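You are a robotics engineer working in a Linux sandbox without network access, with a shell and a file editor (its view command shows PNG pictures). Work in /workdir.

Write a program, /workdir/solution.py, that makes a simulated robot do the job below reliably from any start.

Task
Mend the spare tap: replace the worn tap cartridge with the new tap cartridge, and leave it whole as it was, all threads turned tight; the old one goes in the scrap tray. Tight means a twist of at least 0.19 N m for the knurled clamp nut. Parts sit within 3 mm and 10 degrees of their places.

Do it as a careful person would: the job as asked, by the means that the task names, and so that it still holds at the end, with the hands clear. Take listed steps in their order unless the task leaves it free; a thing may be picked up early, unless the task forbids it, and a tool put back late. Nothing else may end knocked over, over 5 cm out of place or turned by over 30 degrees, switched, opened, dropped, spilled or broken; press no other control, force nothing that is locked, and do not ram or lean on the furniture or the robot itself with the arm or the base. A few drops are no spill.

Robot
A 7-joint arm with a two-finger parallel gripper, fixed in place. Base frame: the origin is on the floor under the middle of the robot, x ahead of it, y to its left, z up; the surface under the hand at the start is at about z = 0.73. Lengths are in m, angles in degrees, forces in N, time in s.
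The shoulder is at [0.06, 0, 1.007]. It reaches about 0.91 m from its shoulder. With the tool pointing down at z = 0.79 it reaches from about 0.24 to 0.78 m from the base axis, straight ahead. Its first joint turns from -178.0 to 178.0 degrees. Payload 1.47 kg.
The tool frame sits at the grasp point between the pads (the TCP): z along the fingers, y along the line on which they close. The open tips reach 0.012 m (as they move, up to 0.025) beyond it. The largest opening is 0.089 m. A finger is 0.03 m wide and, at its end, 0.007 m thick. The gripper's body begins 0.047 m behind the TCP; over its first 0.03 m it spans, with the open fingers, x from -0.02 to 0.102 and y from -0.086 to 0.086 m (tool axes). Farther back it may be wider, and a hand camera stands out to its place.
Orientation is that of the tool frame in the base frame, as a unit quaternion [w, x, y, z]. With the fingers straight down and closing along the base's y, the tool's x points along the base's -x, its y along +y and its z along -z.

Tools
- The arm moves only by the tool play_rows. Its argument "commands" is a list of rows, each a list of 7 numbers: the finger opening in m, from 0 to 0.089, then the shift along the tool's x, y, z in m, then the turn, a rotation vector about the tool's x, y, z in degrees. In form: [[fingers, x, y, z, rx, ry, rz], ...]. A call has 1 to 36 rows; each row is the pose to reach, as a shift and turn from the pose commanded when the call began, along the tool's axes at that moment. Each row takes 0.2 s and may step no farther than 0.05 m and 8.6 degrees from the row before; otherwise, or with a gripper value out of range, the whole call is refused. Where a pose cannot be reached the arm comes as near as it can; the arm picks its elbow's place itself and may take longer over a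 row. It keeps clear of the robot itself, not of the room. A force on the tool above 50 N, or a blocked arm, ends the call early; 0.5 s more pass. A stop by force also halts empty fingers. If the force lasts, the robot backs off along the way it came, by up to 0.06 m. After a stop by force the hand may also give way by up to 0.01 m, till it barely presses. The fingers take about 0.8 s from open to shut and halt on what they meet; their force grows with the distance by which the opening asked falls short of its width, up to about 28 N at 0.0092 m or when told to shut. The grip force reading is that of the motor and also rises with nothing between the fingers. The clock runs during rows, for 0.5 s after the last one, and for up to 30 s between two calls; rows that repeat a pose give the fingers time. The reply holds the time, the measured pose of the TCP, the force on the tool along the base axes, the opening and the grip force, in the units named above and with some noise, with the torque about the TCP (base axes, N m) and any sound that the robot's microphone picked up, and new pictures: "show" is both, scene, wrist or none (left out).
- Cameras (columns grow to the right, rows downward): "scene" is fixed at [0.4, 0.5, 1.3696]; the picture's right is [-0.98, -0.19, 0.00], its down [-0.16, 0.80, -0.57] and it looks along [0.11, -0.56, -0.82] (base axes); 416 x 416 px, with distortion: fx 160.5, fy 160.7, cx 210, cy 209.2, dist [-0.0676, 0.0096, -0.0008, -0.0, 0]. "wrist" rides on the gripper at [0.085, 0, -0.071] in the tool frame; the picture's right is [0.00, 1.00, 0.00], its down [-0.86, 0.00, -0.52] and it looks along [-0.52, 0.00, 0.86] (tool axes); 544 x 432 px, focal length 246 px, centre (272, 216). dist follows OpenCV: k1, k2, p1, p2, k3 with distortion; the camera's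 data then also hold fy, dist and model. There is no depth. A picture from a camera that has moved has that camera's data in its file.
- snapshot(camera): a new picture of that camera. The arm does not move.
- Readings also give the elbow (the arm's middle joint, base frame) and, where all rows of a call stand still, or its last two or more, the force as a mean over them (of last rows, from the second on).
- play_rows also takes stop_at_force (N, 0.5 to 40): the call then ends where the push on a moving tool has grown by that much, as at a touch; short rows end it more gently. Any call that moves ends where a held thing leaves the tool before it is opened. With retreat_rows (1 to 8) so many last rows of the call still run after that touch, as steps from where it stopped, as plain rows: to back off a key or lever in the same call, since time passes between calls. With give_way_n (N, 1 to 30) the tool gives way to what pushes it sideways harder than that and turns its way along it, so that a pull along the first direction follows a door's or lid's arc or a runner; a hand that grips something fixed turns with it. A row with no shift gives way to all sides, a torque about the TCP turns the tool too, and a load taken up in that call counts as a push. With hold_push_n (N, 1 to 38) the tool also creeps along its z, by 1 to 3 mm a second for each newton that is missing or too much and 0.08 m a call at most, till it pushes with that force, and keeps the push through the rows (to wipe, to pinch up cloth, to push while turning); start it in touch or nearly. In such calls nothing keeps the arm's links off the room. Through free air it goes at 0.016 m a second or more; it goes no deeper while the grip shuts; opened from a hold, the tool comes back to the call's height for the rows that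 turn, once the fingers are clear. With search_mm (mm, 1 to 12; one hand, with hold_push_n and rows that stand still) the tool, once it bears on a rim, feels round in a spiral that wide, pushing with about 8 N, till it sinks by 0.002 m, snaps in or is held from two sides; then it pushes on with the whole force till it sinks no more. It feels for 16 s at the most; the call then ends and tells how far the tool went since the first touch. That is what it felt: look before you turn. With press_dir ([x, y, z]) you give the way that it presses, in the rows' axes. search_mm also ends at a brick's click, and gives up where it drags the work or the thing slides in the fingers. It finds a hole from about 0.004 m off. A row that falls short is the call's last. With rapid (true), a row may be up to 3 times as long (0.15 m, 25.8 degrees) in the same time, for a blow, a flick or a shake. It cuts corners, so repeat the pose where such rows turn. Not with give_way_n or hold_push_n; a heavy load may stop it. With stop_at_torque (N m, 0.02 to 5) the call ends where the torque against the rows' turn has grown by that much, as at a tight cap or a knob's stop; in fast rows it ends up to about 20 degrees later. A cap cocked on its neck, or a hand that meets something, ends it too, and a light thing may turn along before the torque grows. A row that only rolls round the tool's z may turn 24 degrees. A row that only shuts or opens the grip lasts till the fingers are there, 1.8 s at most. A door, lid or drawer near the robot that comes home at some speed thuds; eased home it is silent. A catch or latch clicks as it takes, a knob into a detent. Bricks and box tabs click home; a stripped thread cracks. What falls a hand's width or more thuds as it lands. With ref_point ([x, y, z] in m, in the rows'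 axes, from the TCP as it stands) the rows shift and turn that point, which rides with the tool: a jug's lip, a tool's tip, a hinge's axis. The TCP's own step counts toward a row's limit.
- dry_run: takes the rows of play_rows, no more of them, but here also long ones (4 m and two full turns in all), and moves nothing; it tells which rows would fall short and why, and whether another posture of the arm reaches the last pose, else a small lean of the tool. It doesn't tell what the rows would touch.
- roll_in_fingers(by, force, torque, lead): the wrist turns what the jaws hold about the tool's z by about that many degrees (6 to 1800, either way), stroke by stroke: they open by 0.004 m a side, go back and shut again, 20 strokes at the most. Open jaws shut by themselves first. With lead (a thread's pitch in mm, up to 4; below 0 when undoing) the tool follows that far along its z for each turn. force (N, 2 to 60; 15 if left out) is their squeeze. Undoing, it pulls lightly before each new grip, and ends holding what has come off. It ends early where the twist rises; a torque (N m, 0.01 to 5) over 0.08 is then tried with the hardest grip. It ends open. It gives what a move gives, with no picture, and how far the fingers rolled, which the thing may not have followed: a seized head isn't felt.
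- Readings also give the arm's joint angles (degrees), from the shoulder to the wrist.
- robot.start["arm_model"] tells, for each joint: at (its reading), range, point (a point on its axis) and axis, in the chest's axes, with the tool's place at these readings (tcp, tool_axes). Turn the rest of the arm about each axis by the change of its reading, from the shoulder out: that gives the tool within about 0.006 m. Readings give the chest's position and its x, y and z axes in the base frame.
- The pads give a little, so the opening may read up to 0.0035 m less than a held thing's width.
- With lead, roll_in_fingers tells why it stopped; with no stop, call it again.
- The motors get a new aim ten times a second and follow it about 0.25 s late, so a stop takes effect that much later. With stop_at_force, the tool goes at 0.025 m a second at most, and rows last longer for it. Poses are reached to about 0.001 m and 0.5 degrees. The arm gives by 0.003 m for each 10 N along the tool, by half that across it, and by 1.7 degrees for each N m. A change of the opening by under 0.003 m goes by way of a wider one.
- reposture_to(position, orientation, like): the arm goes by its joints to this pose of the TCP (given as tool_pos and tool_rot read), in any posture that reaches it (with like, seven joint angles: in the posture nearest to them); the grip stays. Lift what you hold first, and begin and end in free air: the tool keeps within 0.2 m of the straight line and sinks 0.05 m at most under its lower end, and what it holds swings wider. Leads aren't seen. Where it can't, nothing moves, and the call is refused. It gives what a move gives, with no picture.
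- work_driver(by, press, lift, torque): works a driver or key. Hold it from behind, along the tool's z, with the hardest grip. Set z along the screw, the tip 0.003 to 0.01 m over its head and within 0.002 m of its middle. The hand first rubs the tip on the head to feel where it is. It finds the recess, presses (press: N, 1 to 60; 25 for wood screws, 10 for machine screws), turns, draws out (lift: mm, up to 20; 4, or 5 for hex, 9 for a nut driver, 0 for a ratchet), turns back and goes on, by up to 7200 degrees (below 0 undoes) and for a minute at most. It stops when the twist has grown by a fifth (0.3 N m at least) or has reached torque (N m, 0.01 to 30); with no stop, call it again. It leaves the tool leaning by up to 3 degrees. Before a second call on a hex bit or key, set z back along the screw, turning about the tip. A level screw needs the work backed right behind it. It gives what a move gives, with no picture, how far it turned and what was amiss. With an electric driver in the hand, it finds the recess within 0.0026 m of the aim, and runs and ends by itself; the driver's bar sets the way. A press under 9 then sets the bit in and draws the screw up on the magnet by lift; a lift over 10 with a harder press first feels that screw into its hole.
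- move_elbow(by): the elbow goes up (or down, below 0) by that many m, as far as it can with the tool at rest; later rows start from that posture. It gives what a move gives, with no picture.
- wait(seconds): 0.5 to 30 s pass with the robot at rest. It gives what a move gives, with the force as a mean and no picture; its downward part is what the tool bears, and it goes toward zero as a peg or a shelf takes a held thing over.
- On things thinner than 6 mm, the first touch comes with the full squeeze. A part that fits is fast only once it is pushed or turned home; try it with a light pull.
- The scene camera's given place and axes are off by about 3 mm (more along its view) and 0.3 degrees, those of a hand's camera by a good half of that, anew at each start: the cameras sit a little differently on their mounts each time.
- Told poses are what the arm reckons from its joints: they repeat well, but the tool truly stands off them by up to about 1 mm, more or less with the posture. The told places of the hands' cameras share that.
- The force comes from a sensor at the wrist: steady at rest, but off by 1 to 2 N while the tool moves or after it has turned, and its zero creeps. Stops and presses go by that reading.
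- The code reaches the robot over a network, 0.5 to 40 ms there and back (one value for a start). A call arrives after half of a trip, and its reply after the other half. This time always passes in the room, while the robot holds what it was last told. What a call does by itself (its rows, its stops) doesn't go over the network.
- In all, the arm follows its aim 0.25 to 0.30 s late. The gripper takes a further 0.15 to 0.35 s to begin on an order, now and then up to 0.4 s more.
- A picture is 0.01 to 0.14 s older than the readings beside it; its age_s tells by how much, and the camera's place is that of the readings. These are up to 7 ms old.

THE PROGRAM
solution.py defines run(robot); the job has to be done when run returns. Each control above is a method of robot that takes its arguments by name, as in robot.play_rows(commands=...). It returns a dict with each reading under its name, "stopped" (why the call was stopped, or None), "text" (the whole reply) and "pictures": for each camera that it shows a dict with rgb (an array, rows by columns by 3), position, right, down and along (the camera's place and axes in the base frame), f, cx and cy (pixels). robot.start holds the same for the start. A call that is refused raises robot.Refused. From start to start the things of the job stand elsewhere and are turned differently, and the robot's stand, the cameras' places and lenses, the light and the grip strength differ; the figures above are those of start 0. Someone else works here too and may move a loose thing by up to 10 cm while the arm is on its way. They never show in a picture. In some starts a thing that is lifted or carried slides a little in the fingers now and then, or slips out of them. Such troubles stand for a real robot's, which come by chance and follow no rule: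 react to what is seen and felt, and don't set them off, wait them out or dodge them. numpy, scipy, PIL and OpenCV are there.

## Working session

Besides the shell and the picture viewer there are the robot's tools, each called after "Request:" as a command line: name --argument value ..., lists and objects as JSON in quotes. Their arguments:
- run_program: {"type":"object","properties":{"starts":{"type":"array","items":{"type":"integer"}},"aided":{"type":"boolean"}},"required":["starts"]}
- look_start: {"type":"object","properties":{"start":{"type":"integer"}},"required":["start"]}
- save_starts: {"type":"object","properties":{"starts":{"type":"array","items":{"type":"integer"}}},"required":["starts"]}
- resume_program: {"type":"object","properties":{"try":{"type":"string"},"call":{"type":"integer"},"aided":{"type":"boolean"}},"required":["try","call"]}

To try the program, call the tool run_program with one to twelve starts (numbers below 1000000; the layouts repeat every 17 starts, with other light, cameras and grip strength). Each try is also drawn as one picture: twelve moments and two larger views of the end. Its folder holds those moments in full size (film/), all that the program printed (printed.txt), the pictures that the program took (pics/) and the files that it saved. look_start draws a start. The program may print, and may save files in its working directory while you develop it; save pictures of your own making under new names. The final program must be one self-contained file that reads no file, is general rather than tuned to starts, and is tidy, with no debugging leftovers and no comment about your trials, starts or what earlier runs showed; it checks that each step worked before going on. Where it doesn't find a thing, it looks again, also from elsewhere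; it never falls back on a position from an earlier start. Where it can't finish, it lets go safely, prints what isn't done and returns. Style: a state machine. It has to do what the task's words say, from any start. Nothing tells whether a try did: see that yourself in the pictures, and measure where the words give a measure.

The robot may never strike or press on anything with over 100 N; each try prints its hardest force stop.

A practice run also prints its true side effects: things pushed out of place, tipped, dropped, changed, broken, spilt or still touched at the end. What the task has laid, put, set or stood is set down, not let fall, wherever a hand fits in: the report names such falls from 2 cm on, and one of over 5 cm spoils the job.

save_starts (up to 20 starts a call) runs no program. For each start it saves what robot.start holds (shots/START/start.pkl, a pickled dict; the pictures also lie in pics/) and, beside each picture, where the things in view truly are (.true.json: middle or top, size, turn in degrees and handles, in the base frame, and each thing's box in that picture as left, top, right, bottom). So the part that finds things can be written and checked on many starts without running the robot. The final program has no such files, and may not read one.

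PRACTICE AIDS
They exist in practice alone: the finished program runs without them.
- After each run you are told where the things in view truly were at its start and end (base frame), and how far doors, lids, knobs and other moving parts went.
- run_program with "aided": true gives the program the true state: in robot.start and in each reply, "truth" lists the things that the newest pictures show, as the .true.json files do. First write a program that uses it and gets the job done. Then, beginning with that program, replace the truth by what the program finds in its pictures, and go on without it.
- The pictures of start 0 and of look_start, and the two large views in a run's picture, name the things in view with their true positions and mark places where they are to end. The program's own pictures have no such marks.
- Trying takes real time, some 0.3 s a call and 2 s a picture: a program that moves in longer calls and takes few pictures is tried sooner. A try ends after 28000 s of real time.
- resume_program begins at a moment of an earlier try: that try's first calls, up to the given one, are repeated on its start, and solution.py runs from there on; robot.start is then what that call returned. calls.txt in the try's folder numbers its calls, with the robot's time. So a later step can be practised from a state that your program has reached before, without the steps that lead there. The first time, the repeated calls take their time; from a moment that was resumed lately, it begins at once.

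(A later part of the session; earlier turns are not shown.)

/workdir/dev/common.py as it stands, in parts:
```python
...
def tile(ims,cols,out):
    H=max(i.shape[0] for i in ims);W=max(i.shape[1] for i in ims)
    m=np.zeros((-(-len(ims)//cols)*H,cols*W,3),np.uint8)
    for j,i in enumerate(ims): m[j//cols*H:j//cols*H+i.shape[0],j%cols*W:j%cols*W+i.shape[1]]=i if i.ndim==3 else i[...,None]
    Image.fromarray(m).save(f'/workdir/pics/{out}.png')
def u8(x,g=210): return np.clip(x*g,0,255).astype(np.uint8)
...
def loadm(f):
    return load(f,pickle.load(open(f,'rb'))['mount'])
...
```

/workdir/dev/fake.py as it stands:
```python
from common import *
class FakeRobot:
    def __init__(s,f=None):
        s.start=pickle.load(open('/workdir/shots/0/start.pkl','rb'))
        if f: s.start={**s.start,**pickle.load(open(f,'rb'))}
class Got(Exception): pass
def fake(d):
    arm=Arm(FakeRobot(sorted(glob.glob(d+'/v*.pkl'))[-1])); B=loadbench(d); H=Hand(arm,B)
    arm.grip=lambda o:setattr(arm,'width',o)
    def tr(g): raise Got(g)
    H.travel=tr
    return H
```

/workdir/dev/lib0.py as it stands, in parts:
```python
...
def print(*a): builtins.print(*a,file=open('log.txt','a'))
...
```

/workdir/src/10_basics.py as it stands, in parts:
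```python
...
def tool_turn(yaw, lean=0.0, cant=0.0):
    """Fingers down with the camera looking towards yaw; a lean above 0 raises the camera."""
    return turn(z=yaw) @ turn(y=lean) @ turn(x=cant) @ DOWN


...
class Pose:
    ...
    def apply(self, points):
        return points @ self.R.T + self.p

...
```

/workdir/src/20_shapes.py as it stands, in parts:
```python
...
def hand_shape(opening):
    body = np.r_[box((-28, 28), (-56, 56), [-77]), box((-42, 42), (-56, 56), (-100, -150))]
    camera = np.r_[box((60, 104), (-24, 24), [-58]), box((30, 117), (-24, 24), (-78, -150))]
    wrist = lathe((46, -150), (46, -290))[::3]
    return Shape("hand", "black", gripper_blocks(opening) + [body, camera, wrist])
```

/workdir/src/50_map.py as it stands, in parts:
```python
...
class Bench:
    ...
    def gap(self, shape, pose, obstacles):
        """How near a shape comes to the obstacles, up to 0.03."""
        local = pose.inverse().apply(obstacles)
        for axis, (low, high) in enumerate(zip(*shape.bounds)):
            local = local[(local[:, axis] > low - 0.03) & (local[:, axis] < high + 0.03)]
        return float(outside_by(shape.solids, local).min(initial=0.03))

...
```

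Request:
run_program --starts '[92,93,94,95,96,97,98,99,100,113]' --aided true

```text
start 92: the program ran to its end; ended at 788 s after 370 calls; force stops 0; side effects: none; picture: runs/033_start92/film.png
truly, at the start (base frame, m): tap cartridge middle [0.464, 0.335, 0.764], turned -15.0 degrees; tap cover middle [0.535, 0.4, 0.836], turned -90.0 degrees; tap handle middle [0.506, 0.4, 0.873], turned -90.0 degrees; scrap top [0.507, 0.154, 0.734], turned 66.0 degrees; scrap tray middle [0.507, 0.154, 0.742], turned 66.0 degrees; tap leaflet middle [0.717, 0.428, 0.863], turned -90.0 degrees
truly, at the end (base frame, m): tap cartridge middle [0.464, 0.335, 0.764], turned -15.0 degrees; knurled clamp nut middle [0.585, 0.657, 0.743], turned 40.0 degrees; tap cover middle [0.604, 0.119, 0.748], turned -130.0 degrees; tap handle middle [0.529, 0.278, 0.743], turned 170.0 degrees; worn tap cartridge middle [0.533, 0.4, 0.842], turned -90.0 degrees; scrap top [0.507, 0.154, 0.734], turned 66.0 degrees; tap leaflet middle [0.717, 0.428, 0.863], turned -90.0 degrees; scrap tray middle [0.507, 0.154, 0.742], turned 66.0 degrees
PUT_ASIDE: it slipped out of the fingers
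STAND_UP: the clamp nut is no longer where it was seen
STAND_UP: the clamp nut is no longer where it was seen
STAND_UP: the clamp nut is no longer where it was seen
STAND_UP: the fingers met something on the way down
STAND_UP: the clamp nut is no longer where it was seen
STAND_UP: the clamp nut is no longer where it was seen
STAND_UP: the clamp nut is no longer where it was seen
STAND_UP: the clamp nut is no longer where it was seen
Not done: take off the clamp nut; scrap the worn cartridge; fit the new cartridge; fit the clamp nut; fit the cover; fit the handle
GIVE_UP: the arm did not get there: out of reach

start 93: the program ran to its end; ended at 974 s after 453 calls; force stops 0; side effects: none; picture: runs/033_start93/film.png
truly, at the start (base frame, m): tap cartridge middle [0.461, 0.119, 0.764], turned 140.0 degrees; tap cover middle [0.435, 0.3, 0.836], turned -90.0 degrees; tap handle middle [0.406, 0.3, 0.873], turned -90.0 degrees; scrap top [0.542, -0.004, 0.734], turned -64.0 degrees; tap leaflet middle [0.615, 0.34, 0.863], turned -95.0 degrees
truly, at the end (base frame, m): tap cover middle [0.435, 0.3, 0.836], turned -47.0 degrees; tap handle middle [0.406, 0.3, 0.873], turned -90.0 degrees; worn tap cartridge middle [0.538, -0.006, 0.768], turned -91.0 degrees; scrap top [0.542, -0.004, 0.734], turned -64.0 degrees; tap leaflet middle [0.615, 0.34, 0.863], turned -95.0 degrees
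The clamp nut is tight: it took 0.31 N m.
SEAT: it slipped out of the fingers
SEAT: it slipped out of the fingers
The tap is mended and the worn cartridge is in the scrap tray.

start 94: the program ran to its end; ended at 1168 s after 496 calls; force stops 0; side effects: none; picture: runs/033_start94/film.png
truly, at the start (base frame, m): tap cartridge middle [0.382, 0.346, 0.764], turned -109.0 degrees; tap cover middle [0.435, 0.45, 0.836], turned -90.0 degrees; tap handle middle [0.406, 0.45, 0.873], turned -90.0 degrees; scrap top [0.648, 0.132, 0.734], turned -107.0 degrees; pump barrel middle [0.375, 0.065, 0.792], turned 0.0 degrees; valve ball middle [0.375, 0.014, 0.761], turned 0.0 degrees; pump piston middle [0.375, -0.07, 0.759], turned 0.0 degrees; pump spring middle [0.375, -0.026, 0.749], turned 0.0 degrees; drying block middle [0.375, -0.001, 0.752], turned 90.0 degrees; dispenser jar middle [0.4, -0.17, 0.782], turned -90.0 degrees; pump head middle [0.47, -0.026, 0.741], turned 0.0 degrees; dispenser leaflet middle [0.629, -0.17, 0.863], turned -90.0 degrees; jar gasket middle [0.375, -0.265, 0.734], turned 0.0 degrees
truly, at the end (base frame, m): tap cartridge middle [0.367, 0.306, 0.741], turned 49.0 degrees; knurled clamp nut middle [0.475, 0.16, 0.743], turned -31.0 degrees; tap cover middle [0.435, 0.223, 0.748], turned -95.0 degrees; tap handle middle [0.443, 0.323, 0.743], turned -171.0 degrees; scrap top [0.648, 0.132, 0.734], turned -107.0 degrees; pump barrel middle [0.375, 0.065, 0.792], turned 0.0 degrees; tap leaflet middle [0.606, 0.429, 0.863], turned -82.0 degrees; drying block middle [0.375, -0.001, 0.752], turned 90.0 degrees; scrap tray middle [0.648, 0.132, 0.742], turned -107.0 degrees; pump head middle [0.47, -0.026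, 0.741], turned 0.0 degrees
SEAT: it slipped out of the fingers
STAND_UP: the hand met something while it leaned over
STAND_UP: the hand met something while it leaned over
STAND_UP: the hand met something while it leaned over
STAND_UP: the hand met something while it leaned over
STAND_UP: the hand met something while it leaned over
STAND_UP: the hand met something while it leaned over
STAND_UP: the hand met something while it leaned over
STAND_UP: the hand met something while it leaned over
Not done: fit the new cartridge; fit the clamp nut; fit the cover; fit the handle

start 95: the program ran to its end; ended at 1990 s after 749 calls; force stops 0; side effects: tr handle on the floor; picture: runs/033_start95/film.png
truly, at the start (base frame, m): tap cartridge middle [0.502, 0.171, 0.764], turned -168.0 degrees; tap cover middle [0.485, 0.3, 0.836], turned -90.0 degrees; tap handle middle [0.456, 0.3, 0.873], turned -90.0 degrees; scrap top [0.629, -0.012, 0.734], turned -107.0 degrees
truly, at the end (base frame, m): tap cover middle [0.485, 0.3, 0.836], turned -69.0 degrees; worn tap cartridge middle [0.628, -0.014, 0.768], turned 149.0 degrees; scrap top [0.629, -0.012, 0.734], turned -107.0 degrees; scrap tray middle [0.629, -0.012, 0.742], turned -107.0 degrees; tap leaflet middle [0.649, 0.285, 0.863], turned -94.0 degrees; pump barrel middle [0.425, -0.085, 0.792], turned 0.0 degrees; valve ball middle [0.425, -0.136, 0.761], turned 0.0 degrees; pump head middle [0.52, -0.176, 0.741], turned 0.0 degrees; drying block middle [0.425, -0.151, 0.752], turned 90.0 degrees; pump spring middle [0.425, -0.176, 0.749], turned 0.0 degrees; pump piston middle [0.425, -0.22, 0.759], turned 0.0 degrees; dispenser leaflet middle [0.679, -0.32, 0.863], turned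 -90.0 degrees
PUT_ASIDE: it slipped out of the fingers
The clamp nut is tight: it took 0.35 N m.
SEAT: it slipped out of the fingers
STAND_UP: the cover did not come to rest where it should
STAND_UP: the cover did not come to rest where it should
STAND_UP: the cover did not come to rest where it should
SEAT: it slipped out of the fingers
LOCATE: the handle is nowhere to be seen
LOCATE: the handle is nowhere to be seen
LOCATE: the handle is nowhere to be seen
Not done: fit the handle

start 96: the program ran to its end; ended at 1800 s after 799 calls; force stops 0; side effects: tr cover on the floor; picture: runs/033_start96/film.png
truly, at the start (base frame, m): tap cartridge middle [0.568, 0.221, 0.764], turned 159.0 degrees; tap cover middle [0.585, 0.35, 0.836], turned -90.0 degrees; tap handle middle [0.556, 0.35, 0.873], turned -90.0 degrees; scrap top [0.698, 0.041, 0.734], turned -84.0 degrees; tap leaflet middle [0.743, 0.328, 0.863], turned -89.0 degrees; pump barrel middle [0.525, -0.035, 0.792], turned 0.0 degrees
truly, at the end (base frame, m): knurled clamp nut middle [0.585, 0.35, 0.834], turned -82.0 degrees; tap cover middle [0.56, 0.314, 0.018], turned 69.0 degrees; tap handle middle [0.588, 0.139, 0.743], turned 30.0 degrees; worn tap cartridge middle [0.697, 0.042, 0.768], turned 170.0 degrees; scrap top [0.698, 0.041, 0.734], turned -84.0 degrees; tap leaflet middle [0.743, 0.328, 0.863], turned -89.0 degrees
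PUT_ASIDE: it slipped out of the fingers
The clamp nut is tight: it took 0.34 N m.
SEAT: it slipped out of the fingers
STAND_UP: the cover is no longer where it was seen
STAND_UP: the cover is no longer where it was seen
STAND_UP: the cover is no longer where it was seen
STAND_UP: the fingers missed the cover
STAND_UP: the cover is no longer where it was seen
STAND_UP: the cover is no longer where it was seen
STAND_UP: the cover is no longer where it was seen
STAND_UP: the cover is no longer where it was seen
STAND_UP: the cover is no longer where it was seen
Not done: fit the cover; fit the handle

start 97: the program ran to its end; ended at 1065 s after 514 calls; force stops 0; side effects: none; picture: runs/033_start97/film.png
truly, at the start (base frame, m): tap cartridge middle [0.436, 0.273, 0.764], turned -156.0 degrees; tap cover middle [0.535, 0.35, 0.836], turned -90.0 degrees; tap handle middle [0.506, 0.35, 0.873], turned -90.0 degrees; scrap top [0.64, 0.035, 0.734], turned -91.0 degrees
truly, at the end (base frame, m): tap cover middle [0.535, 0.35, 0.836], turned -90.0 degrees; tap handle middle [0.506, 0.35, 0.873], turned -91.0 degrees; worn tap cartridge middle [0.638, 0.034, 0.768], turned -89.0 degrees; scrap top [0.642, 0.031, 0.734], turned -89.0 degrees; tap leaflet middle [0.725, 0.409, 0.863], turned -94.0 degrees
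PUT_ASIDE: it slipped out of the fingers
The clamp nut is tight: it took 0.44 N m.
SEAT: it slipped out of the fingers
The tap is mended and the worn cartridge is in the scrap tray.

start 98: the program ran to its end; ended at 892 s after 403 calls; force stops 0; side effects: none; picture: runs/033_start98/film.png
truly, at the start (base frame, m): tap cartridge middle [0.534, 0.113, 0.764], turned 150.0 degrees; tap cover middle [0.585, 0.35, 0.836], turned -90.0 degrees; tap handle middle [0.556, 0.35, 0.873], turned -90.0 degrees; scrap top [0.648, 0.079, 0.734], turned -93.0 degrees
truly, at the end (base frame, m): tap cover middle [0.585, 0.35, 0.836], turned -106.0 degrees; tap handle middle [0.556, 0.35, 0.873], turned -90.0 degrees; worn tap cartridge middle [0.646, 0.078, 0.768], turned -90.0 degrees; scrap top [0.648, 0.079, 0.734], turned -93.0 degrees; tap leaflet middle [0.764, 0.392, 0.863], turned -89.0 degrees
PUT_ASIDE: it slipped out of the fingers
STAND_UP: the arm did not get there: out of reach
PUT_ASIDE: it slipped out of the fingers
The clamp nut is tight: it took 0.34 N m.
The tap is mended and the worn cartridge is in the scrap tray.

start 99: the program ran to its end; ended at 2429 s after 854 calls; force stops 0; side effects: tr worn was dropped, not set down; picture: runs/033_start99/film.png
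truly, at the start (base frame, m): tap cartridge middle [0.444, 0.227, 0.764], turned -126.0 degrees; tap cover middle [0.485, 0.35, 0.836], turned -90.0 degrees; tap handle middle [0.456, 0.35, 0.873], turned -90.0 degrees; scrap top [0.603, 0.053, 0.734], turned -100.0 degrees; pump barrel middle [0.425, -0.035, 0.792], turned 0.0 degrees; valve ball middle [0.425, -0.086, 0.761], turned 0.0 degrees; drying block middle [0.425, -0.101, 0.752], turned 90.0 degrees; pump spring middle [0.425, -0.126, 0.749], turned 0.0 degrees; pump piston middle [0.425, -0.17, 0.759], turned 0.0 degrees; pump head middle [0.52, -0.126, 0.741], turned 0.0 degrees
truly, at the end (base frame, m): tap cartridge middle [0.444, 0.227, 0.764], turned -126.0 degrees; knurled clamp nut middle [0.408, 0.135, 0.743], turned 38.0 degrees; tap cover middle [0.465, 0.441, 0.748], turned -50.0 degrees; tap handle middle [0.475, 0.109, 0.743], turned 151.0 degrees; worn tap cartridge middle [0.597, 0.169, 0.747], turned -50.0 degrees; scrap top [0.603, 0.053, 0.734], turned -100.0 degrees; tap leaflet middle [0.665, 0.365, 0.863], turned -95.0 degrees; scrap tray middle [0.603, 0.053, 0.742], turned -100.0 degrees; pump barrel middle [0.425, -0.035, 0.792], turned 0.0 degrees
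PUT_ASIDE: it slipped out of the fingers
SCRAP: it slipped out of the fingers
Not done: scrap the worn cartridge; fit the new cartridge; fit the clamp nut; fit the cover; fit the handle

start 100: the program ran to its end; ended at 763 s after 392 calls; force stops 0; side effects: none; picture: runs/033_start100/film.png
truly, at the start (base frame, m): tap cartridge middle [0.388, 0.258, 0.764], turned -106.0 degrees; tap cover middle [0.385, 0.35, 0.836], turned -90.0 degrees; tap handle middle [0.356, 0.35, 0.873], turned -90.0 degrees; scrap top [0.483, 0.063, 0.734], turned -119.0 degrees
truly, at the end (base frame, m): tap cover middle [0.385, 0.35, 0.836], turned -93.0 degrees; tap handle middle [0.356, 0.35, 0.873], turned -90.0 degrees; worn tap cartridge middle [0.48, 0.065, 0.768], turned -90.0 degrees; scrap top [0.483, 0.063, 0.734], turned -119.0 degrees; tap leaflet middle [0.583, 0.374, 0.863], turned -92.0 degrees
SEAT: it slipped out of the fingers
The clamp nut is tight: it took 0.34 N m.
SEAT: it slipped out of the fingers
The tap is mended and the worn cartridge is in the scrap tray.

start 113: the program ran to its end; ended at 1156 s after 340 calls; force stops 0; side effects: tr handle on the floor; picture: runs/033_start113/film.png
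truly, at the start (base frame, m): tap cartridge middle [0.568, 0.221, 0.764], turned 159.0 degrees; tap cover middle [0.585, 0.35, 0.836], turned -90.0 degrees; tap handle middle [0.556, 0.35, 0.873], turned -90.0 degrees; scrap top [0.698, 0.041, 0.734], turned -84.0 degrees
truly, at the end (base frame, m): tap cartridge middle [0.566, 0.243, 0.764], turned 153.0 degrees; tap cover middle [0.585, 0.35, 0.836], turned -90.0 degrees; scrap top [0.698, 0.041, 0.734], turned -84.0 degrees; scrap tray middle [0.698, 0.041, 0.742], turned -84.0 degrees; tap leaflet middle [0.743, 0.328, 0.863], turned -89.0 degrees; pump barrel middle [0.525, -0.035, 0.792], turned 0.0 degrees; pump head middle [0.62, -0.126, 0.741], turned 0.0 degrees; valve ball middle [0.525, -0.086, 0.761], turned 0.0 degrees; drying block middle [0.525, -0.101, 0.752], turned 90.0 degrees; pump spring middle [0.525, -0.126, 0.749], turned 0.0 degrees; pump piston middle [0.525, -0.17, 0.759], turned 0.0 degrees; dispenser leaflet middle [0.779, -0.27, 0.863], turned -90.0 degrees
PUT_ASIDE: it slipped out of the fingers
LOCATE: the handle is nowhere to be seen
LOCATE: the handle is nowhere to be seen
LOCATE: the handle is nowhere to be seen
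Not done: take off the handle; take off the cover; take off the clamp nut; scrap the worn cartridge; fit the new cartridge; fit the clamp nut; fit the cover; fit the handle
```

```bash
cd /workdir; grep -n "leaned over" -B3 runs/033_start94/log.txt | grep -v "PIC$\|fit 0.[01]\|let_go\|^--\|!!" | cut -c1-200 | head -12; echo; awk '/DROP/{n++} n>=2' runs/033_start99/log.txt | grep -v "PIC$\|locate/\|reposture\|centre_on\|DECIDE\|tray \|cover\|handle\|nut\|new c\|fit 0.[01]" | awk '!($1=="fit" && $5==p){print} {p=$5}' | cut -c1-170 | head -50
```

```text
440-285 stand_up/put_right/upend/set_down/feel t638 362.4 311.4 762.0 a -39 -0 -0 F 0.0 -0.2 0.5 T 0.0 w24.4 J 2 136 -1 28 -93 stopped in row 15: TOUCH
442-287 stand_up/put_right/upend t644 376.5 302.2 763.5 a -39 54 0 F -0.5 0.4 0.0 T -0.01 w32.0 J 16 115 40 66 -146 stopped in row 19: TOUCH
507-313 stand_up/put_right/upend/set_down/feel t711 362.5 311.9 763.3 a -39 0 -0 F 0.0 0.1 0.4 T 0.0 w24.4 J 4 136 -2 28 -93 stopped in row 15: TOUCH
509-315 stand_up/put_right/upend t718 374.4 302.2 763.3 a -39 55 1 F -0.4 0.4 1.0 T 0.0 w32.4 J 19 115 39 65 -146 stopped in row 19: TOUCH
576-343 stand_up/put_right/upend/set_down/feel t782 362.0 311.9 763.0 a -40 0 0 F -0.1 -0.1 0.5 T 0.0 w24.4 J 13 136 -7 28 -89 stopped in row 15: TOUCH
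578-345 stand_up/put_right/upend t788 374.6 301.5 762.0 a -40 54 0 F -0.2 0.2 1.1 T 0.0 w32.4 J 28 116 33 61 -141 stopped in row 19: TOUCH
644-372 stand_up/put_right/upend/set_down/feel t857 363.1 311.6 762.7 a -40 0 0 F 0.1 -0.1 0.9 T 0.0 w24.4 J 18 136 -10 28 -86 stopped in row 15: TOUCH
646-374 stand_up/put_right/upend t863 374.8 300.9 762.0 a -40 54 0 F -1.4 -0.4 3.5 T -0.14 w32.0 J 35 117 28 58 -138 stopped in row 19: TOUCH
710-403 stand_up/put_right/upend/set_down/feel t930 362.2 312.1 762.7 a -40 0 -0 F 0.2 0.0 0.2 T 0.0 w24.4 J 7 136 -4 28 -91 stopped in row 15: TOUCH
712-405 stand_up/put_right/upend t935 373.9 301.6 762.8 a -40 54 0 F -0.2 0.3 1.6 T 0.0 w32.0 J 22 116 37 63 -144 stopped in row 19: TOUCH
778-432 stand_up/put_right/upend/set_down/feel t1001 362.1 311.9 762.5 a -40 0 -0 F 0.0 -0.2 0.3 T 0.0 w24.4 J 18 136 -10 28 -86 stopped in row 15: TOUCH
780-434 stand_up/put_right/upend t1006 375.2 301.8 762.7 a -40 54 0 F -1.2 0.3 3.3 T -0.08 w32.0 J 35 117 29 58 -138 stopped in row 19: TOUCH

      DROP
242 scrap/find_place/travel t519 582.5 100.0 956.7 a 180 0 0 F -0.2 0.1 -0.1 T 0.0 w0.0 J -3 103 0 64 10
!! Slipped it slipped out of the fingers
== RECOVER worn cartridge call 242 cpu 88
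== LOCATE worn cartridge call 244 cpu 88
      fit 0.26 worn cartridge 591.9 140.5 763.9 yaw -131 tilt 0 | err -4.1 -24.5 17.9 yaw -5 truetilt 84 free 3 1.3s
      fit 0.33 worn cartridge 518.5 360.1 742.3 yaw 86 tilt 90 | err -77.5 195.1 -3.7 yaw -148 truetilt 84 free 3 0.6s
      fit 0.31 worn cartridge 485.2 310.3 742.3 yaw -3 tilt 90 | err -110.8 145.3 -3.7 yaw 123 truetilt 84 free 3 0.6s
      fit 0.26 worn cartridge 441.1 -169.4 742.3 yaw -1 tilt 90 | err -154.9 -334.4 -3.7 yaw 125 truetilt 84 free 3 0.6s
      fit 0.26 worn cartridge 489.7 382.6 742.3 yaw 179 tilt 90 free 3 1.8s
      fit 0.21 worn cartridge 511.8 342.0 763.9 yaw -158 tilt 0 free 3 1.8s
      fit 0.20 worn cartridge 483.5 384.3 742.3 yaw 14 tilt 90 free 3 1.3s
      fit 0.27 worn cartridge 489.0 382.4 741.3 yaw 66 tilt 94 free 6 3.7s
== STAND_UP worn cartridge call 257 cpu 103
258 stand_up/coax/grip t568 517.5 344.2 876.1 a 97 -0 -0 F -0.2 0.4 0.1 T 0.04 w0.0 J -22 99 11 56 112
259 stand_up/coax/travel t574 509.9 389.7 808.8 a -120 -20 -0 F -0.1 0.2 -0.2 T 0.03 w0.0 J 0 64 -6 83 -14
260 stand_up/coax/feel t578 510.4 390.2 776.2 a -120 -20 -0 F 0.1 -0.2 0.4 T -0.02 w0.0 J 0 65 -6 79 -14 stopped in row 19: TOUCH
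261 stand_up/coax t579 510.5 390.3 776.1 a -120 -20 -0 F -0.3 -0.5 2.1 T 0.0 w0.0 J 0 65 -6 79 -14
262 stand_up/coax/feel t584 525.5 406.5 774.8 a -120 -20 -0 F -0.3 -0.2 0.2 T 0.0 w0.0 J 0 52 -6 85 -15
263 stand_up/coax/back_off t587 525.6 406.6 814.8 a -120 -20 -0 F 0.2 -0.2 -0.3 T -0.01 w0.0 J 1 50 -6 89 -15
== LOCATE worn cartridge call 263 cpu 104
      fit 0.26 worn cartridge 457.3 361.0 742.3 yaw -90 tilt 90 free 3 1.9s
      fit 0.30 worn cartridge 614.8 146.3 742.3 yaw -83 tilt 90 free 3 0.8s
      fit 0.27 worn cartridge 513.4 360.8 742.3 yaw -89 tilt 90 free 3 1.6s
      fit 0.22 worn cartridge 590.6 144.7 763.9 yaw -32 tilt 0 | err -5.4 -20.3 17.9 yaw 94 truetilt 84 free 3 1.2s
      fit 0.21 worn cartridge 591.0 145.1 763.9 yaw -12 tilt 0 | err -5.0 -19.9 17.9 yaw 114 truetilt 84 free 3 0.9s
      fit 0.25 worn cartridge 591.5 145.2 757.9 yaw 35 tilt 2 | err -4.5 -19.8 11.9 yaw 161 truetilt 84 free 6 3.6s
      fit 0.25 worn cartridge 513.2 360.5 742.3 yaw -90 tilt 90 free 3 1.3s
      fit 0.22 worn cartridge 491.0 317.1 742.3 yaw 180 tilt 90 free 3 1.2s
      fit 0.20 worn cartridge 457.3 316.4 742.3 yaw -179 tilt 90 free 3 1.2s
      fit 0.25 worn cartridge 513.2 360.5 742.3 yaw -90 tilt 90 free 3 1.2s
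      fit 0.27 worn cartridge 514.3 360.0 739.6 yaw 6 tilt 92 free 6 3.9s
== STAND_UP worn cartridge call 282 cpu 128
283 stand_up/coax/grip t655 512.8 376.4 874.7 a 100 -0 -0 F 0.2 0.3 -0.2 T 0.01 w0.0 J -25 95 14 57 110
284 stand_up/coax/travel t661 517.7 377.5 877.6 a -95 0 0 F 0.3 0.2 -0.2 T 0.02 w0.0 J 2 93 -1 57 -44
285 stand_up/coax/travel t665 521.1 379.6 807.4 a 15 20 0 F 2.2 2.6 1.2 T 0.13 w0.0 J 21 65 -8 82 -152
286 stand_up/coax/feel t666 521.1 379.4 805.2 a 15 20 0 F 1.4 1.0 -0.9 T -0.02 w0.0 J 21 65 -8 81 -152 stopped in row 3: TOUCH
287 stand_up/coax t667 521.2 379.4 805.9 a 15 20 0 F 2.1 2.1 -0.8 T -0.03 w0.0 J 21 65 -8 81 -152
288 stand_up/coax/feel t672 539.9 368.2 805.4 a 15 20 0 F -0.1 0.0 -0.1 T 0.0 w0.0 J 20 60 -9 84 -154
289 stand_up/coax/back_off t675 539.5 367.6 866.4 a 15 20 0 F 0.0 0.1 -0.2 T 0.0 w0.0 J 21 56 -8 91 -153
== LOCATE worn cartridge call 289 cpu 129
      fit 0.36 worn cartridge 614.3 145.2 742.3 yaw 132 tilt 90 free 3 0.5s
      fit 0.27 worn cartridge 489.6 384.3 742.3 yaw 178 tilt 90 free 3 1.3s
      fit 0.26 worn cartridge 517.0 360.9 742.3 yaw -82 tilt 90 free 3 1.2s
      fit 0.24 worn cartridge 479.7 319.2 742.3 yaw 4 tilt 90 free 3 1.0s
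      fit 0.29 worn cartridge 588.5 142.6 763.9 yaw 172 tilt 0 | err -7.5 -22.4 17.9 yaw -62 truetilt 84 free 3 1.1s
      fit 0.29 worn cartridge 588.7 142.9 763.9 yaw 156 tilt 0 | err -7.3 -22.1 17.9 yaw -78 truetilt 84 free 3 1.1s
      fit 0.40 worn cartridge 591.2 144.2 766.6 yaw 16 tilt 8 | err -4.8 -20.8 20.6 yaw 142 truetilt 84 free 6 4.7s
== STAND_UP worn cartridge call 302 cpu 143
303 stand_up/coax/grip t722 624.2 132.1 1036.0 a -47 -0 0 F -0.3 -0.3 -0.1 T -0.06 w0.0 J 3 79 -1 80 -119
```

```bash
cd /workdir; sed -n '415,447p' runs/033_start94/log.txt | grep -v "PIC$\|fit 0.[01]\|centre_on" | cut -c1-230; sed -n '448,500p' runs/033_start94/log.txt | grep "new cart" | tail -3 | cut -c1-150; grep -h "put_right/upend t" runs/02[3479]*/log.txt runs/033*/log.txt | awk '{print $6,$9,$18,$20,$21,$22,$23,$24, $NF=="TOUCH"?"TOUCH":""}' | awk '$2>50 && $1<764' | sort | uniq | head -40 | column -c 200
```

```text
277 stand_up/pinch/pinch/reach_down/feel t616 367.8 294.7 762.2 a -119 -0 -0 F 0.1 0.1 0.1 T -0.01 w46.5 J 21 137 -11 28 -8
278 stand_up/pinch/pinch/close_on/grip t618 367.5 294.6 762.2 a -119 -0 -0 F 0.0 0.0 0.1 T 0.0 w24.4 J 21 137 -11 28 -8
279 stand_up/pinch/pinch/back_off t620 367.7 293.5 779.7 a -119 -0 -0 F 0.1 -0.2 -0.4 T 0.0 w24.4 J 23 138 -9 30 -10
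280 stand_up/put_right/upend/free_place/find_place/travel t631 362.3 310.1 802.0 a -39 0 0 F 0.0 -0.1 -0.7 T -0.01 w24.4 J 36 136 -12 35 -86
282 stand_up/put_right/upend/set_down/travel/raise_elbow/reposture t632 362.7 310.6 802.7 a -39 0 -0 F 0.1 -0.4 -0.8 T 0.0 w24.4 J 19 136 -5 34 -90
283 stand_up/put_right/upend/set_down/travel/raise_elbow/reposture t633 361.7 311.2 801.7 a -39 -0 -0 F -0.2 0.1 -0.5 T 0.0 w24.4 J 1 136 0 34 -94
284 stand_up/put_right/upend/set_down/travel t635 362.7 310.8 787.1 a -39 -0 -0 F -0.1 0.0 -0.4 T 0.0 w24.4 J 2 136 -1 32 -94
285 stand_up/put_right/upend/set_down/feel t638 362.4 311.4 762.0 a -39 -0 -0 F 0.0 -0.2 0.5 T 0.0 w24.4 J 2 136 -1 28 -93 stopped in row 15: TOUCH
286 stand_up/put_right/upend/let_go/grip t639 362.4 311.4 762.0 a -39 -0 -0 F 0.2 0.0 0.0 T 0.0 w32.0 J 2 136 -1 28 -93
287 stand_up/put_right/upend t644 376.5 302.2 763.5 a -39 54 0 F -0.5 0.4 0.0 T -0.01 w32.0 J 16 115 40 66 -146 stopped in row 19: TOUCH
!! Trouble the hand met something while it leaned over
== RECOVER new cartridge call 287 cpu 127
288 recover/rest t646 376.3 302.1 763.4 a -39 55 0 F 0.0 -0.1 0.0 T -0.02 w32.0 J 16 115 40 66 -147
289 recover/back_off t649 376.7 301.7 805.0 a -39 55 0 F 0.2 -0.1 0.1 T 0.0 w32.0 J 17 116 40 70 -144
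== LOCATE new cartridge call 289 cpu 127
== DECIDE new cartridge call 303 cpu 139
== STAND_UP new cartridge call 303 cpu 139
      fit 0.46 new cartridge 369.7 305.5 742.7 yaw -39 tilt 90 | err 1.7 0.5 1.7 yaw -0 truetilt 90 free 3 0.1sbash: column: command not found
```

```bash
cd /workdir; cat > /tmp/t.py <<'EOF'
from fake import *
d='/workdir/runs/033_start94'; H=fake(d); B=H.bench
tool=Pose(np.array([.3765,.3022,.760]),tool_turn(-39,58)); hand=hand_shape(0.032)
for S,P in B.things.items(): print(S.name,P.p,round(P.yaw),round(B.gap(hand,tool,P.apply(S.skin))*1e3,1))
for i,p in enumerate(hand.pieces): print(i,round((tool.apply(p)[:,2].min()-B.z)*1e3,1),end='; ')
print(B.z)
fs=sorted(glob.glob(d+'/v*.pkl')); sel=[f for f in fs if 280<int(f[-7:-4])<304]
ims=[]
for f in (sel[0],sel[-1],sel[-2]):
    v=loadm(f); ims.append(u8(v.rgb.clip(0)**0.8))
tile(ims,3,'a')
EOF
dev/py /tmp/t.py; grep -H "put_right/upend t" runs/02[3479]*/log.txt runs/033*/log.txt | awk '$9>50{print substr($1,6,12),$6,$9,$17,$NF=="TOUCH"?"TOUCH":""}' | grep " w3[0-4]" | tr '\n' ';'
```

```text
tap [0.4357 0.4496 0.7304] -180 30.0
scrap tray [0.6479 0.13   0.7304] 163 30.0
handle [0.4487 0.294  0.7304] 100 6.4
cover [0.4332 0.2268 0.7304] -180 7.8
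clamp nut [0.4757 0.1602 0.7304] -118 30.0
worn cartridge [0.6478 0.1289 0.7344] -40 30.0
new cartridge [0.3433 0.3283 0.7426] -40 2.5
0 3.8; 1 3.8; 2 22.1; 3 22.1; 4 34.8; 5 34.8; 6 34.1; 7 46.6; 8 96.3; 9 70.0; 0.7304413601349978
027_start74/ 759.8 58 w32.0 ;029_start85/ 759.7 58 w32.0 ;029_start85/ 759.7 58 w32.0 ;029_start89/ 760.1 58 w31.9 ;033_start94/ 763.5 54 w32.0 TOUCH;033_start94/ 763.3 55 w32.4 TOUCH;033_start94/ 762.0 54 w32.4 TOUCH;033_start94/ 762.0 54 w32.0 TOUCH;033_start94/ 762.8 54 w32.0 TOUCH;033_start94/ 762.7 54 w32.0 TOUCH;033_start94/ 762.7 54 w32.4 TOUCH;033_start94/ 761.7 54 w32.4 TOUCH;
```

View /workdir/pics/a.png

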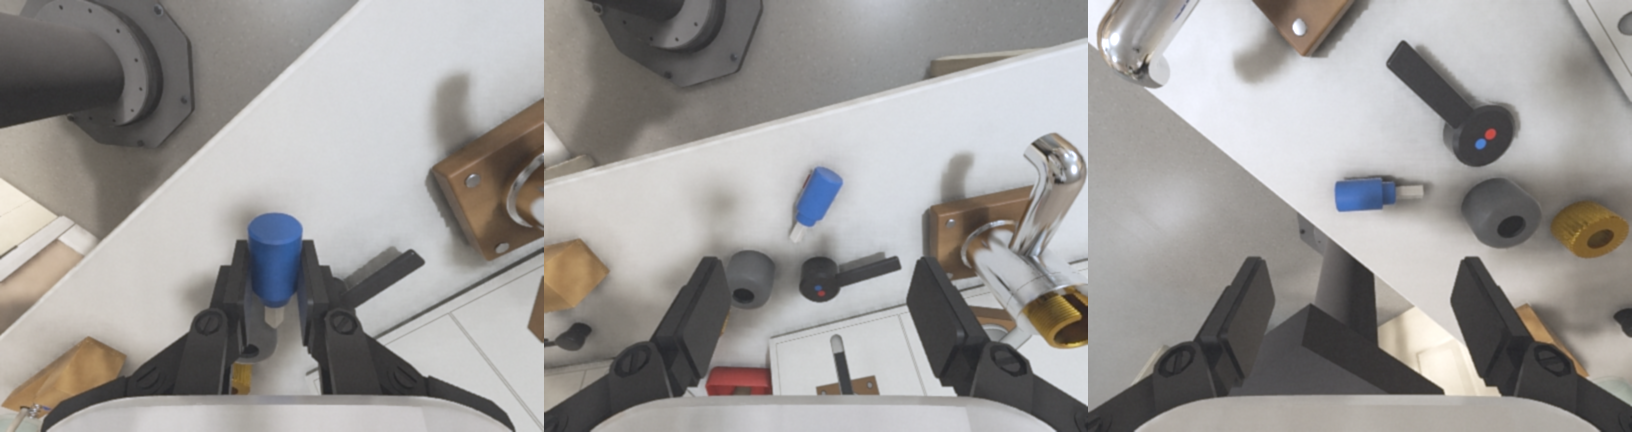

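```bash
cd /workdir; awk '/DROP/{n++} n>=1' runs/033_start92/log.txt | grep -v "PIC$\|reposture\|centre_on\|DECIDE\|tray \|cover\|handle\|new c\|fit 0.0\|RECOVER\|look_for/look_a\|/grip" | awk '!($1=="fit" && $5==p){print} {p=$5}' | sed 's/locate.look_for.//; s/ F .* J / J /' | cut -c1-140 | sed -n '1,62p'; tail -3 runs/033_start92/log.txt | cut -c1-200
```

```text
      DROP
173 put_aside/free_place/find_place/travel t332 521.3 460.9 917.6 a -52 0 -0 J -3 69 2 71 -83
!! Slipped it slipped out of the fingers
== LOCATE clamp nut call 175 cpu 51
      fit 0.43 clamp nut 523.1 597.6 743.8 yaw 177 tilt 180 | err -0.9 -0.4 0.8 yaw -126 truetilt 180 free 3 1.0s
      fit 0.12 clamp nut 552.6 381.0 751.2 yaw 152 tilt 90 | err 28.6 -217.0 8.2 yaw -151 truetilt 180 free 3 0.9s
      fit 0.27 clamp nut 524.1 594.3 751.2 yaw 10 tilt 90 | err 0.1 -3.7 8.2 yaw 67 truetilt 180 free 3 0.9s
186 inspect/look_around/travel t358 491.2 556.3 845.4 a 112 -0 0 J 0 47 0 74 119
188 inspect/look_around/travel t363 491.1 556.5 845.4 a -128 0 -0 J 17 48 -15 73 5
190 inspect/look_around/travel t368 491.3 556.6 845.4 a -8 -0 0 J 36 46 -32 77 -108
      fit 0.53 clamp nut 523.0 597.4 743.8 yaw 178 tilt 180 | err -1.0 -0.6 0.8 yaw -125 truetilt 180 free 3 1.0s
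      fit 0.53 clamp nut 522.9 597.4 743.8 yaw 168 tilt 180 | err -1.1 -0.6 0.8 yaw -135 truetilt 180 free 3 1.0s
      fit 0.19 clamp nut 526.2 596.7 751.2 yaw -110 tilt 90 | err 2.2 -1.3 8.2 yaw -53 truetilt 180 free 3 0.9s
      fit 0.53 clamp nut 522.9 597.4 743.8 yaw -172 tilt 180 | err -1.1 -0.6 0.8 yaw -115 truetilt 180 free 3 1.0s
== STAND_UP clamp nut call 191 cpu 60
196 stand_up/coax/travel t383 515.5 593.2 810.4 a -150 20 0 J -24 68 16 40 17
197 stand_up/coax/feel t388 516.0 593.0 768.9 a -150 20 0 J -22 67 16 36 18 stopped in row 24: TOUCH
198 stand_up/coax t389 516.0 593.0 768.9 a -150 20 0 J -22 67 16 36 18
199 stand_up/coax/feel t394 535.1 604.6 768.7 a -150 20 0 J -22 57 16 41 18
200 stand_up/coax/back_off t396 535.2 604.7 809.2 a -150 20 0 J -22 57 15 44 18
== LOCATE clamp nut call 200 cpu 61
      fit 0.47 clamp nut 540.0 605.3 743.8 yaw -3 tilt 0 | err -0.0 -0.7 0.8 yaw 55 truetilt 180 free 3 1.0s
      fit 0.20 clamp nut 540.1 344.9 751.2 yaw 87 tilt 90 | err 0.1 -261.1 8.2 yaw 145 truetilt 180 free 3 0.7s
      fit 0.23 clamp nut 581.9 364.9 751.2 yaw 37 tilt 90 | err 41.9 -241.1 8.2 yaw 95 truetilt 180 free 3 0.7s
      fit 0.48 clamp nut 539.9 605.3 743.8 yaw 7 tilt 0 | err -0.1 -0.7 0.8 yaw 65 truetilt 180 free 3 1.0s
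214 inspect/look_around/travel t424 498.0 551.4 845.1 a -8 0 -0 J 3 47 -2 73 -119
216 inspect/look_around/travel t428 497.9 552.0 845.4 a -129 0 -0 J -16 47 15 74 -5
218 inspect/look_around/travel t433 497.1 551.8 845.1 a 112 -0 0 J -30 47 27 76 110
      fit 0.48 clamp nut 539.6 605.5 743.8 yaw -13 tilt 0 | err -0.4 -0.5 0.8 yaw 45 truetilt 180 free 3 1.1s
== STAND_UP clamp nut call 219 cpu 70
221 stand_up/pinch/pinch/travel t446 503.9 565.2 809.9 a -79 -0 0 J -9 36 9 75 -51
222 stand_up/pinch/pinch/travel t450 530.3 601.3 809.6 a 22 -32 -0 J -11 73 -19 27 -128
!! Trouble the clamp nut is no longer where it was seen
== LOCATE clamp nut call 225 cpu 71
      fit 0.49 clamp nut 583.0 655.1 743.8 yaw 14 tilt 0 | err -1.0 -0.9 0.8 yaw 63 truetilt 180 free 3 0.7s
      fit 0.17 clamp nut 546.7 352.5 751.2 yaw 95 tilt 90 | err -37.3 -303.5 8.2 yaw 144 truetilt 180 free 3 0.7s
      fit 0.19 clamp nut 538.3 347.1 751.2 yaw 90 tilt 90 | err -45.7 -308.9 8.2 yaw 139 truetilt 180 free 3 0.6s
236 inspect/look_around/travel t477 499.2 550.1 845.2 a 112 0 0 J 0 47 0 73 119
238 inspect/look_around/travel t481 499.6 550.4 845.1 a -129 0 0 J 16 47 -15 74 5
240 inspect/look_around/travel t486 499.8 550.5 845.4 a -9 -0 -0 J 32 45 -29 77 -109
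      fit 0.30 clamp nut 574.8 657.5 751.2 yaw 124 tilt 90 | err -9.2 1.5 8.2 yaw 173 truetilt 180 free 3 0.1s
      fit 0.34 clamp nut 584.6 640.2 751.2 yaw -20 tilt 90 | err 0.6 -15.8 8.2 yaw 29 truetilt 180 free 3 0.3s
      fit 0.39 clamp nut 573.1 655.4 751.2 yaw 121 tilt 90 | err -10.9 -0.6 8.2 yaw 170 truetilt 180 free 3 0.3s
      fit 0.41 clamp nut 580.2 641.8 751.6 yaw -109 tilt 85 | err -3.8 -14.2 8.6 yaw -60 truetilt 180 free 6 0.1s
== STAND_UP clamp nut call 241 cpu 76
243 stand_up/pinch/pinch/travel t496 561.3 648.4 815.9 a -150 43 0 J -9 62 -31 19 53
      fit 0.18 clamp nut 579.4 659.1 751.2 yaw 136 tilt 90 | err -4.6 3.1 8.2 yaw -175 truetilt 180 free 3 0.0s
!! Trouble the clamp nut is no longer where it was seen
== LOCATE clamp nut call 246 cpu 77
      fit 0.49 clamp nut 582.9 655.4 743.8 yaw 178 tilt 180 | err -1.1 -0.6 0.8 yaw -133 truetilt 180 free 3 0.4s
      fit 0.17 clamp nut 539.2 359.5 751.2 yaw 147 tilt 90 | err -44.8 -296.5 8.2 yaw -164 truetilt 180 free 3 0.4s
      fit 0.18 clamp nut 586.1 644.5 751.2 yaw 67 tilt 90 | err 2.1 -11.5 8.2 yaw 116 truetilt 180 free 3 0.5s
254 inspect/look_around/travel t520 499.4 550.3 845.7 a -9 0 -0 J 29 46 -26 76 -110
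256 inspect/look_around/travel t524 499.1 551.1 845.3 a -129 -0 -0 J 11 46 -9 74 3
258 inspect/look_around/travel t529 499.0 550.8 845.3 a 111 -0 0 J -7 47 6 73 117
      fit 0.40 clamp nut 581.6 643.8 751.2 yaw -36 tilt 90 | err -2.4 -12.2 8.2 yaw 13 truetilt 180 free 3 0.3s
      fit 0.39 clamp nut 570.9 654.7 751.2 yaw 121 tilt 90 | err -13.1 -1.3 8.2 yaw 170 truetilt 180 free 3 0.3s
== STAND_UP clamp nut call 259 cpu 81
261 stand_up/pinch/pinch/travel t538 575.8 636.8 818.9 a -126 28 0 J 10 45 -10 38 0
      fit 0.25 clamp nut 581.8 656.6 751.2 yaw -48 tilt 90 | err -2.2 0.6 8.2 yaw 1 truetilt 180 free 3 0.0s
!! Trouble the clamp nut is no longer where it was seen
== LOCATE clamp nut call 264 cpu 81
== GIVE_UP clamp nut call 369 cpu 107
370 give_up/feel t788 497.6 549.6 930.4 a -9 -0 -0 F 0.3 0.0 0.0 T -0.01 w87.7 J 23 21 -22 94 -115 out of reach, approached as far as the arm can: row 18 (row 18: the arm is stretched; short by 0.006 
!! Trouble the arm did not get there: out of reach
```

```bash
cd /workdir; grep -n "did not come to rest" -B26 -m1 runs/033_start95/log.txt | grep -v "PIC$\|fit 0.[01]\|reposture\|centre_on\|tray\|handle" | cut -c1-190; grep -n "did not come to rest" -B1 runs/033_start95/log.txt | grep feel | cut -c1-190;  grep -n "out of reach" -B3 -m1 runs/033_start98/log.txt | cut -c1-290
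```

```text
514-372 locate/look_for/inspect/look_around/travel t806 459.8 188.8 844.1 a -154 -0 -0 F 0.1 0.0 -0.1 T 0.01 w87.6 J 1 132 0 42 0
516-374 locate/look_for/inspect/look_around/travel t810 459.7 188.7 844.4 a 86 -0 -0 F 0.2 0.1 -0.1 T 0.0 w87.6 J -3 132 0 41 119
520-      fit 0.46 cover 459.6 188.7 747.9 yaw -176 tilt 180 | err -0.4 -1.3 -0.1 yaw -150 truetilt 180 free 3 0.7s
523-== DECIDE cover call 375 cpu 107
524-== STAND_UP cover call 375 cpu 107
525-376 stand_up/pinch/pinch/grip t815 459.7 188.7 844.5 a 86 -0 0 F 0.2 0.1 -0.2 T 0.0 w70.8 J -3 132 0 41 119
526-377 stand_up/pinch/pinch/travel t820 459.7 188.1 814.1 a -146 -0 0 F 0.0 -0.3 0.1 T 0.0 w70.8 J 0 133 0 37 -8
528-      fit 0.44 cover 460.0 189.1 747.9 yaw -176 tilt 180 | err 0.0 -0.9 -0.1 yaw -150 truetilt 180 free 2 0.0s
531-381 stand_up/pinch/pinch/reach_down/feel t825 459.3 188.4 764.9 a -146 -0 0 F 0.0 -0.3 0.1 T 0.0 w70.8 J 0 134 0 29 -8
532-382 stand_up/pinch/pinch/close_on/grip t827 459.3 188.4 765.1 a -146 -0 0 F 0.0 0.1 0.1 T 0.0 w48.4 J 0 134 0 29 -8
533-383 stand_up/pinch/pinch/back_off t829 459.3 188.3 782.6 a -146 -0 0 F -0.4 0.1 -0.2 T 0.0 w48.4 J 1 134 0 31 -8
534-384 stand_up/put_right/upend/free_place/find_place/travel t838 434.5 119.4 804.2 a 134 -0 -0 F 0.0 -0.2 -0.3 T 0.0 w48.4 J -9 144 1 32 62
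537-386 stand_up/put_right/upend/set_down/travel t839 434.1 119.0 789.3 a 134 -0 -0 F 0.0 -0.2 -0.2 T 0.0 w48.4 J -9 144 2 30 61
538-387 stand_up/put_right/upend/set_down/feel t841 435.0 119.4 782.5 a 134 -0 -0 F -0.2 0.2 0.6 T 0.0 w48.4 J -9 144 2 28 61 stopped in row 6: TOUCH
539:!! Trouble the cover did not come to rest where it should
538-387 stand_up/put_right/upend/set_down/feel t841 435.0 119.4 782.5 a 134 -0 -0 F -0.2 0.2 0.6 T 0.0 w48.4 J -9 144 2 28 61 stopped in row 6: TOUCH
552-393 stand_up/put_right/upend/set_down/feel t856 444.1 68.4 782.7 a -106 -0 0 F -0.1 0.1 -0.2 T 0.0 w48.4 J -5 145 0 28 -64 stopped in row 6: TOUCH
566-399 stand_up/put_right/upend/set_down/feel t868 434.5 18.8 782.5 a -106 -0 -0 F 0.1 0.0 0.3 T 0.0 w48.4 J -8 148 1 27 -72 stopped in row 6: TOUCH
211-149 stand_up/put_right/tip_over/set_down/travel t327 530.4 194.6 793.8 a 75 -5 58 F 0.2 -0.2 -0.3 T -0.02 w6.0 J 3 47 23 115 113
212-150 stand_up/put_right/tip_over/set_down/feel t331 530.9 195.3 769.0 a 75 -5 58 F -0.1 0.1 0.1 T 0.01 w6.0 J 3 45 23 114 112 stopped in row 15: TOUCH
213-151 stand_up/put_right/tip_over/let_go/grip t332 530.8 195.3 768.9 a 75 -5 58 F 0.1 0.0 -0.3 T 0.0 w22.1 J 3 45 23 114 112
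214:152 stand_up/put_right/tip_over t334 547.9 189.3 781.2 a 74 -5 58 F -0.1 0.3 0.2 T 0.02 w22.1 J 11 24 18 123 118 out of reach, approached as far as the arm can: row 9 (row 9: the arm is stretched; short by 0.004 m and 0.0 degrees)
```

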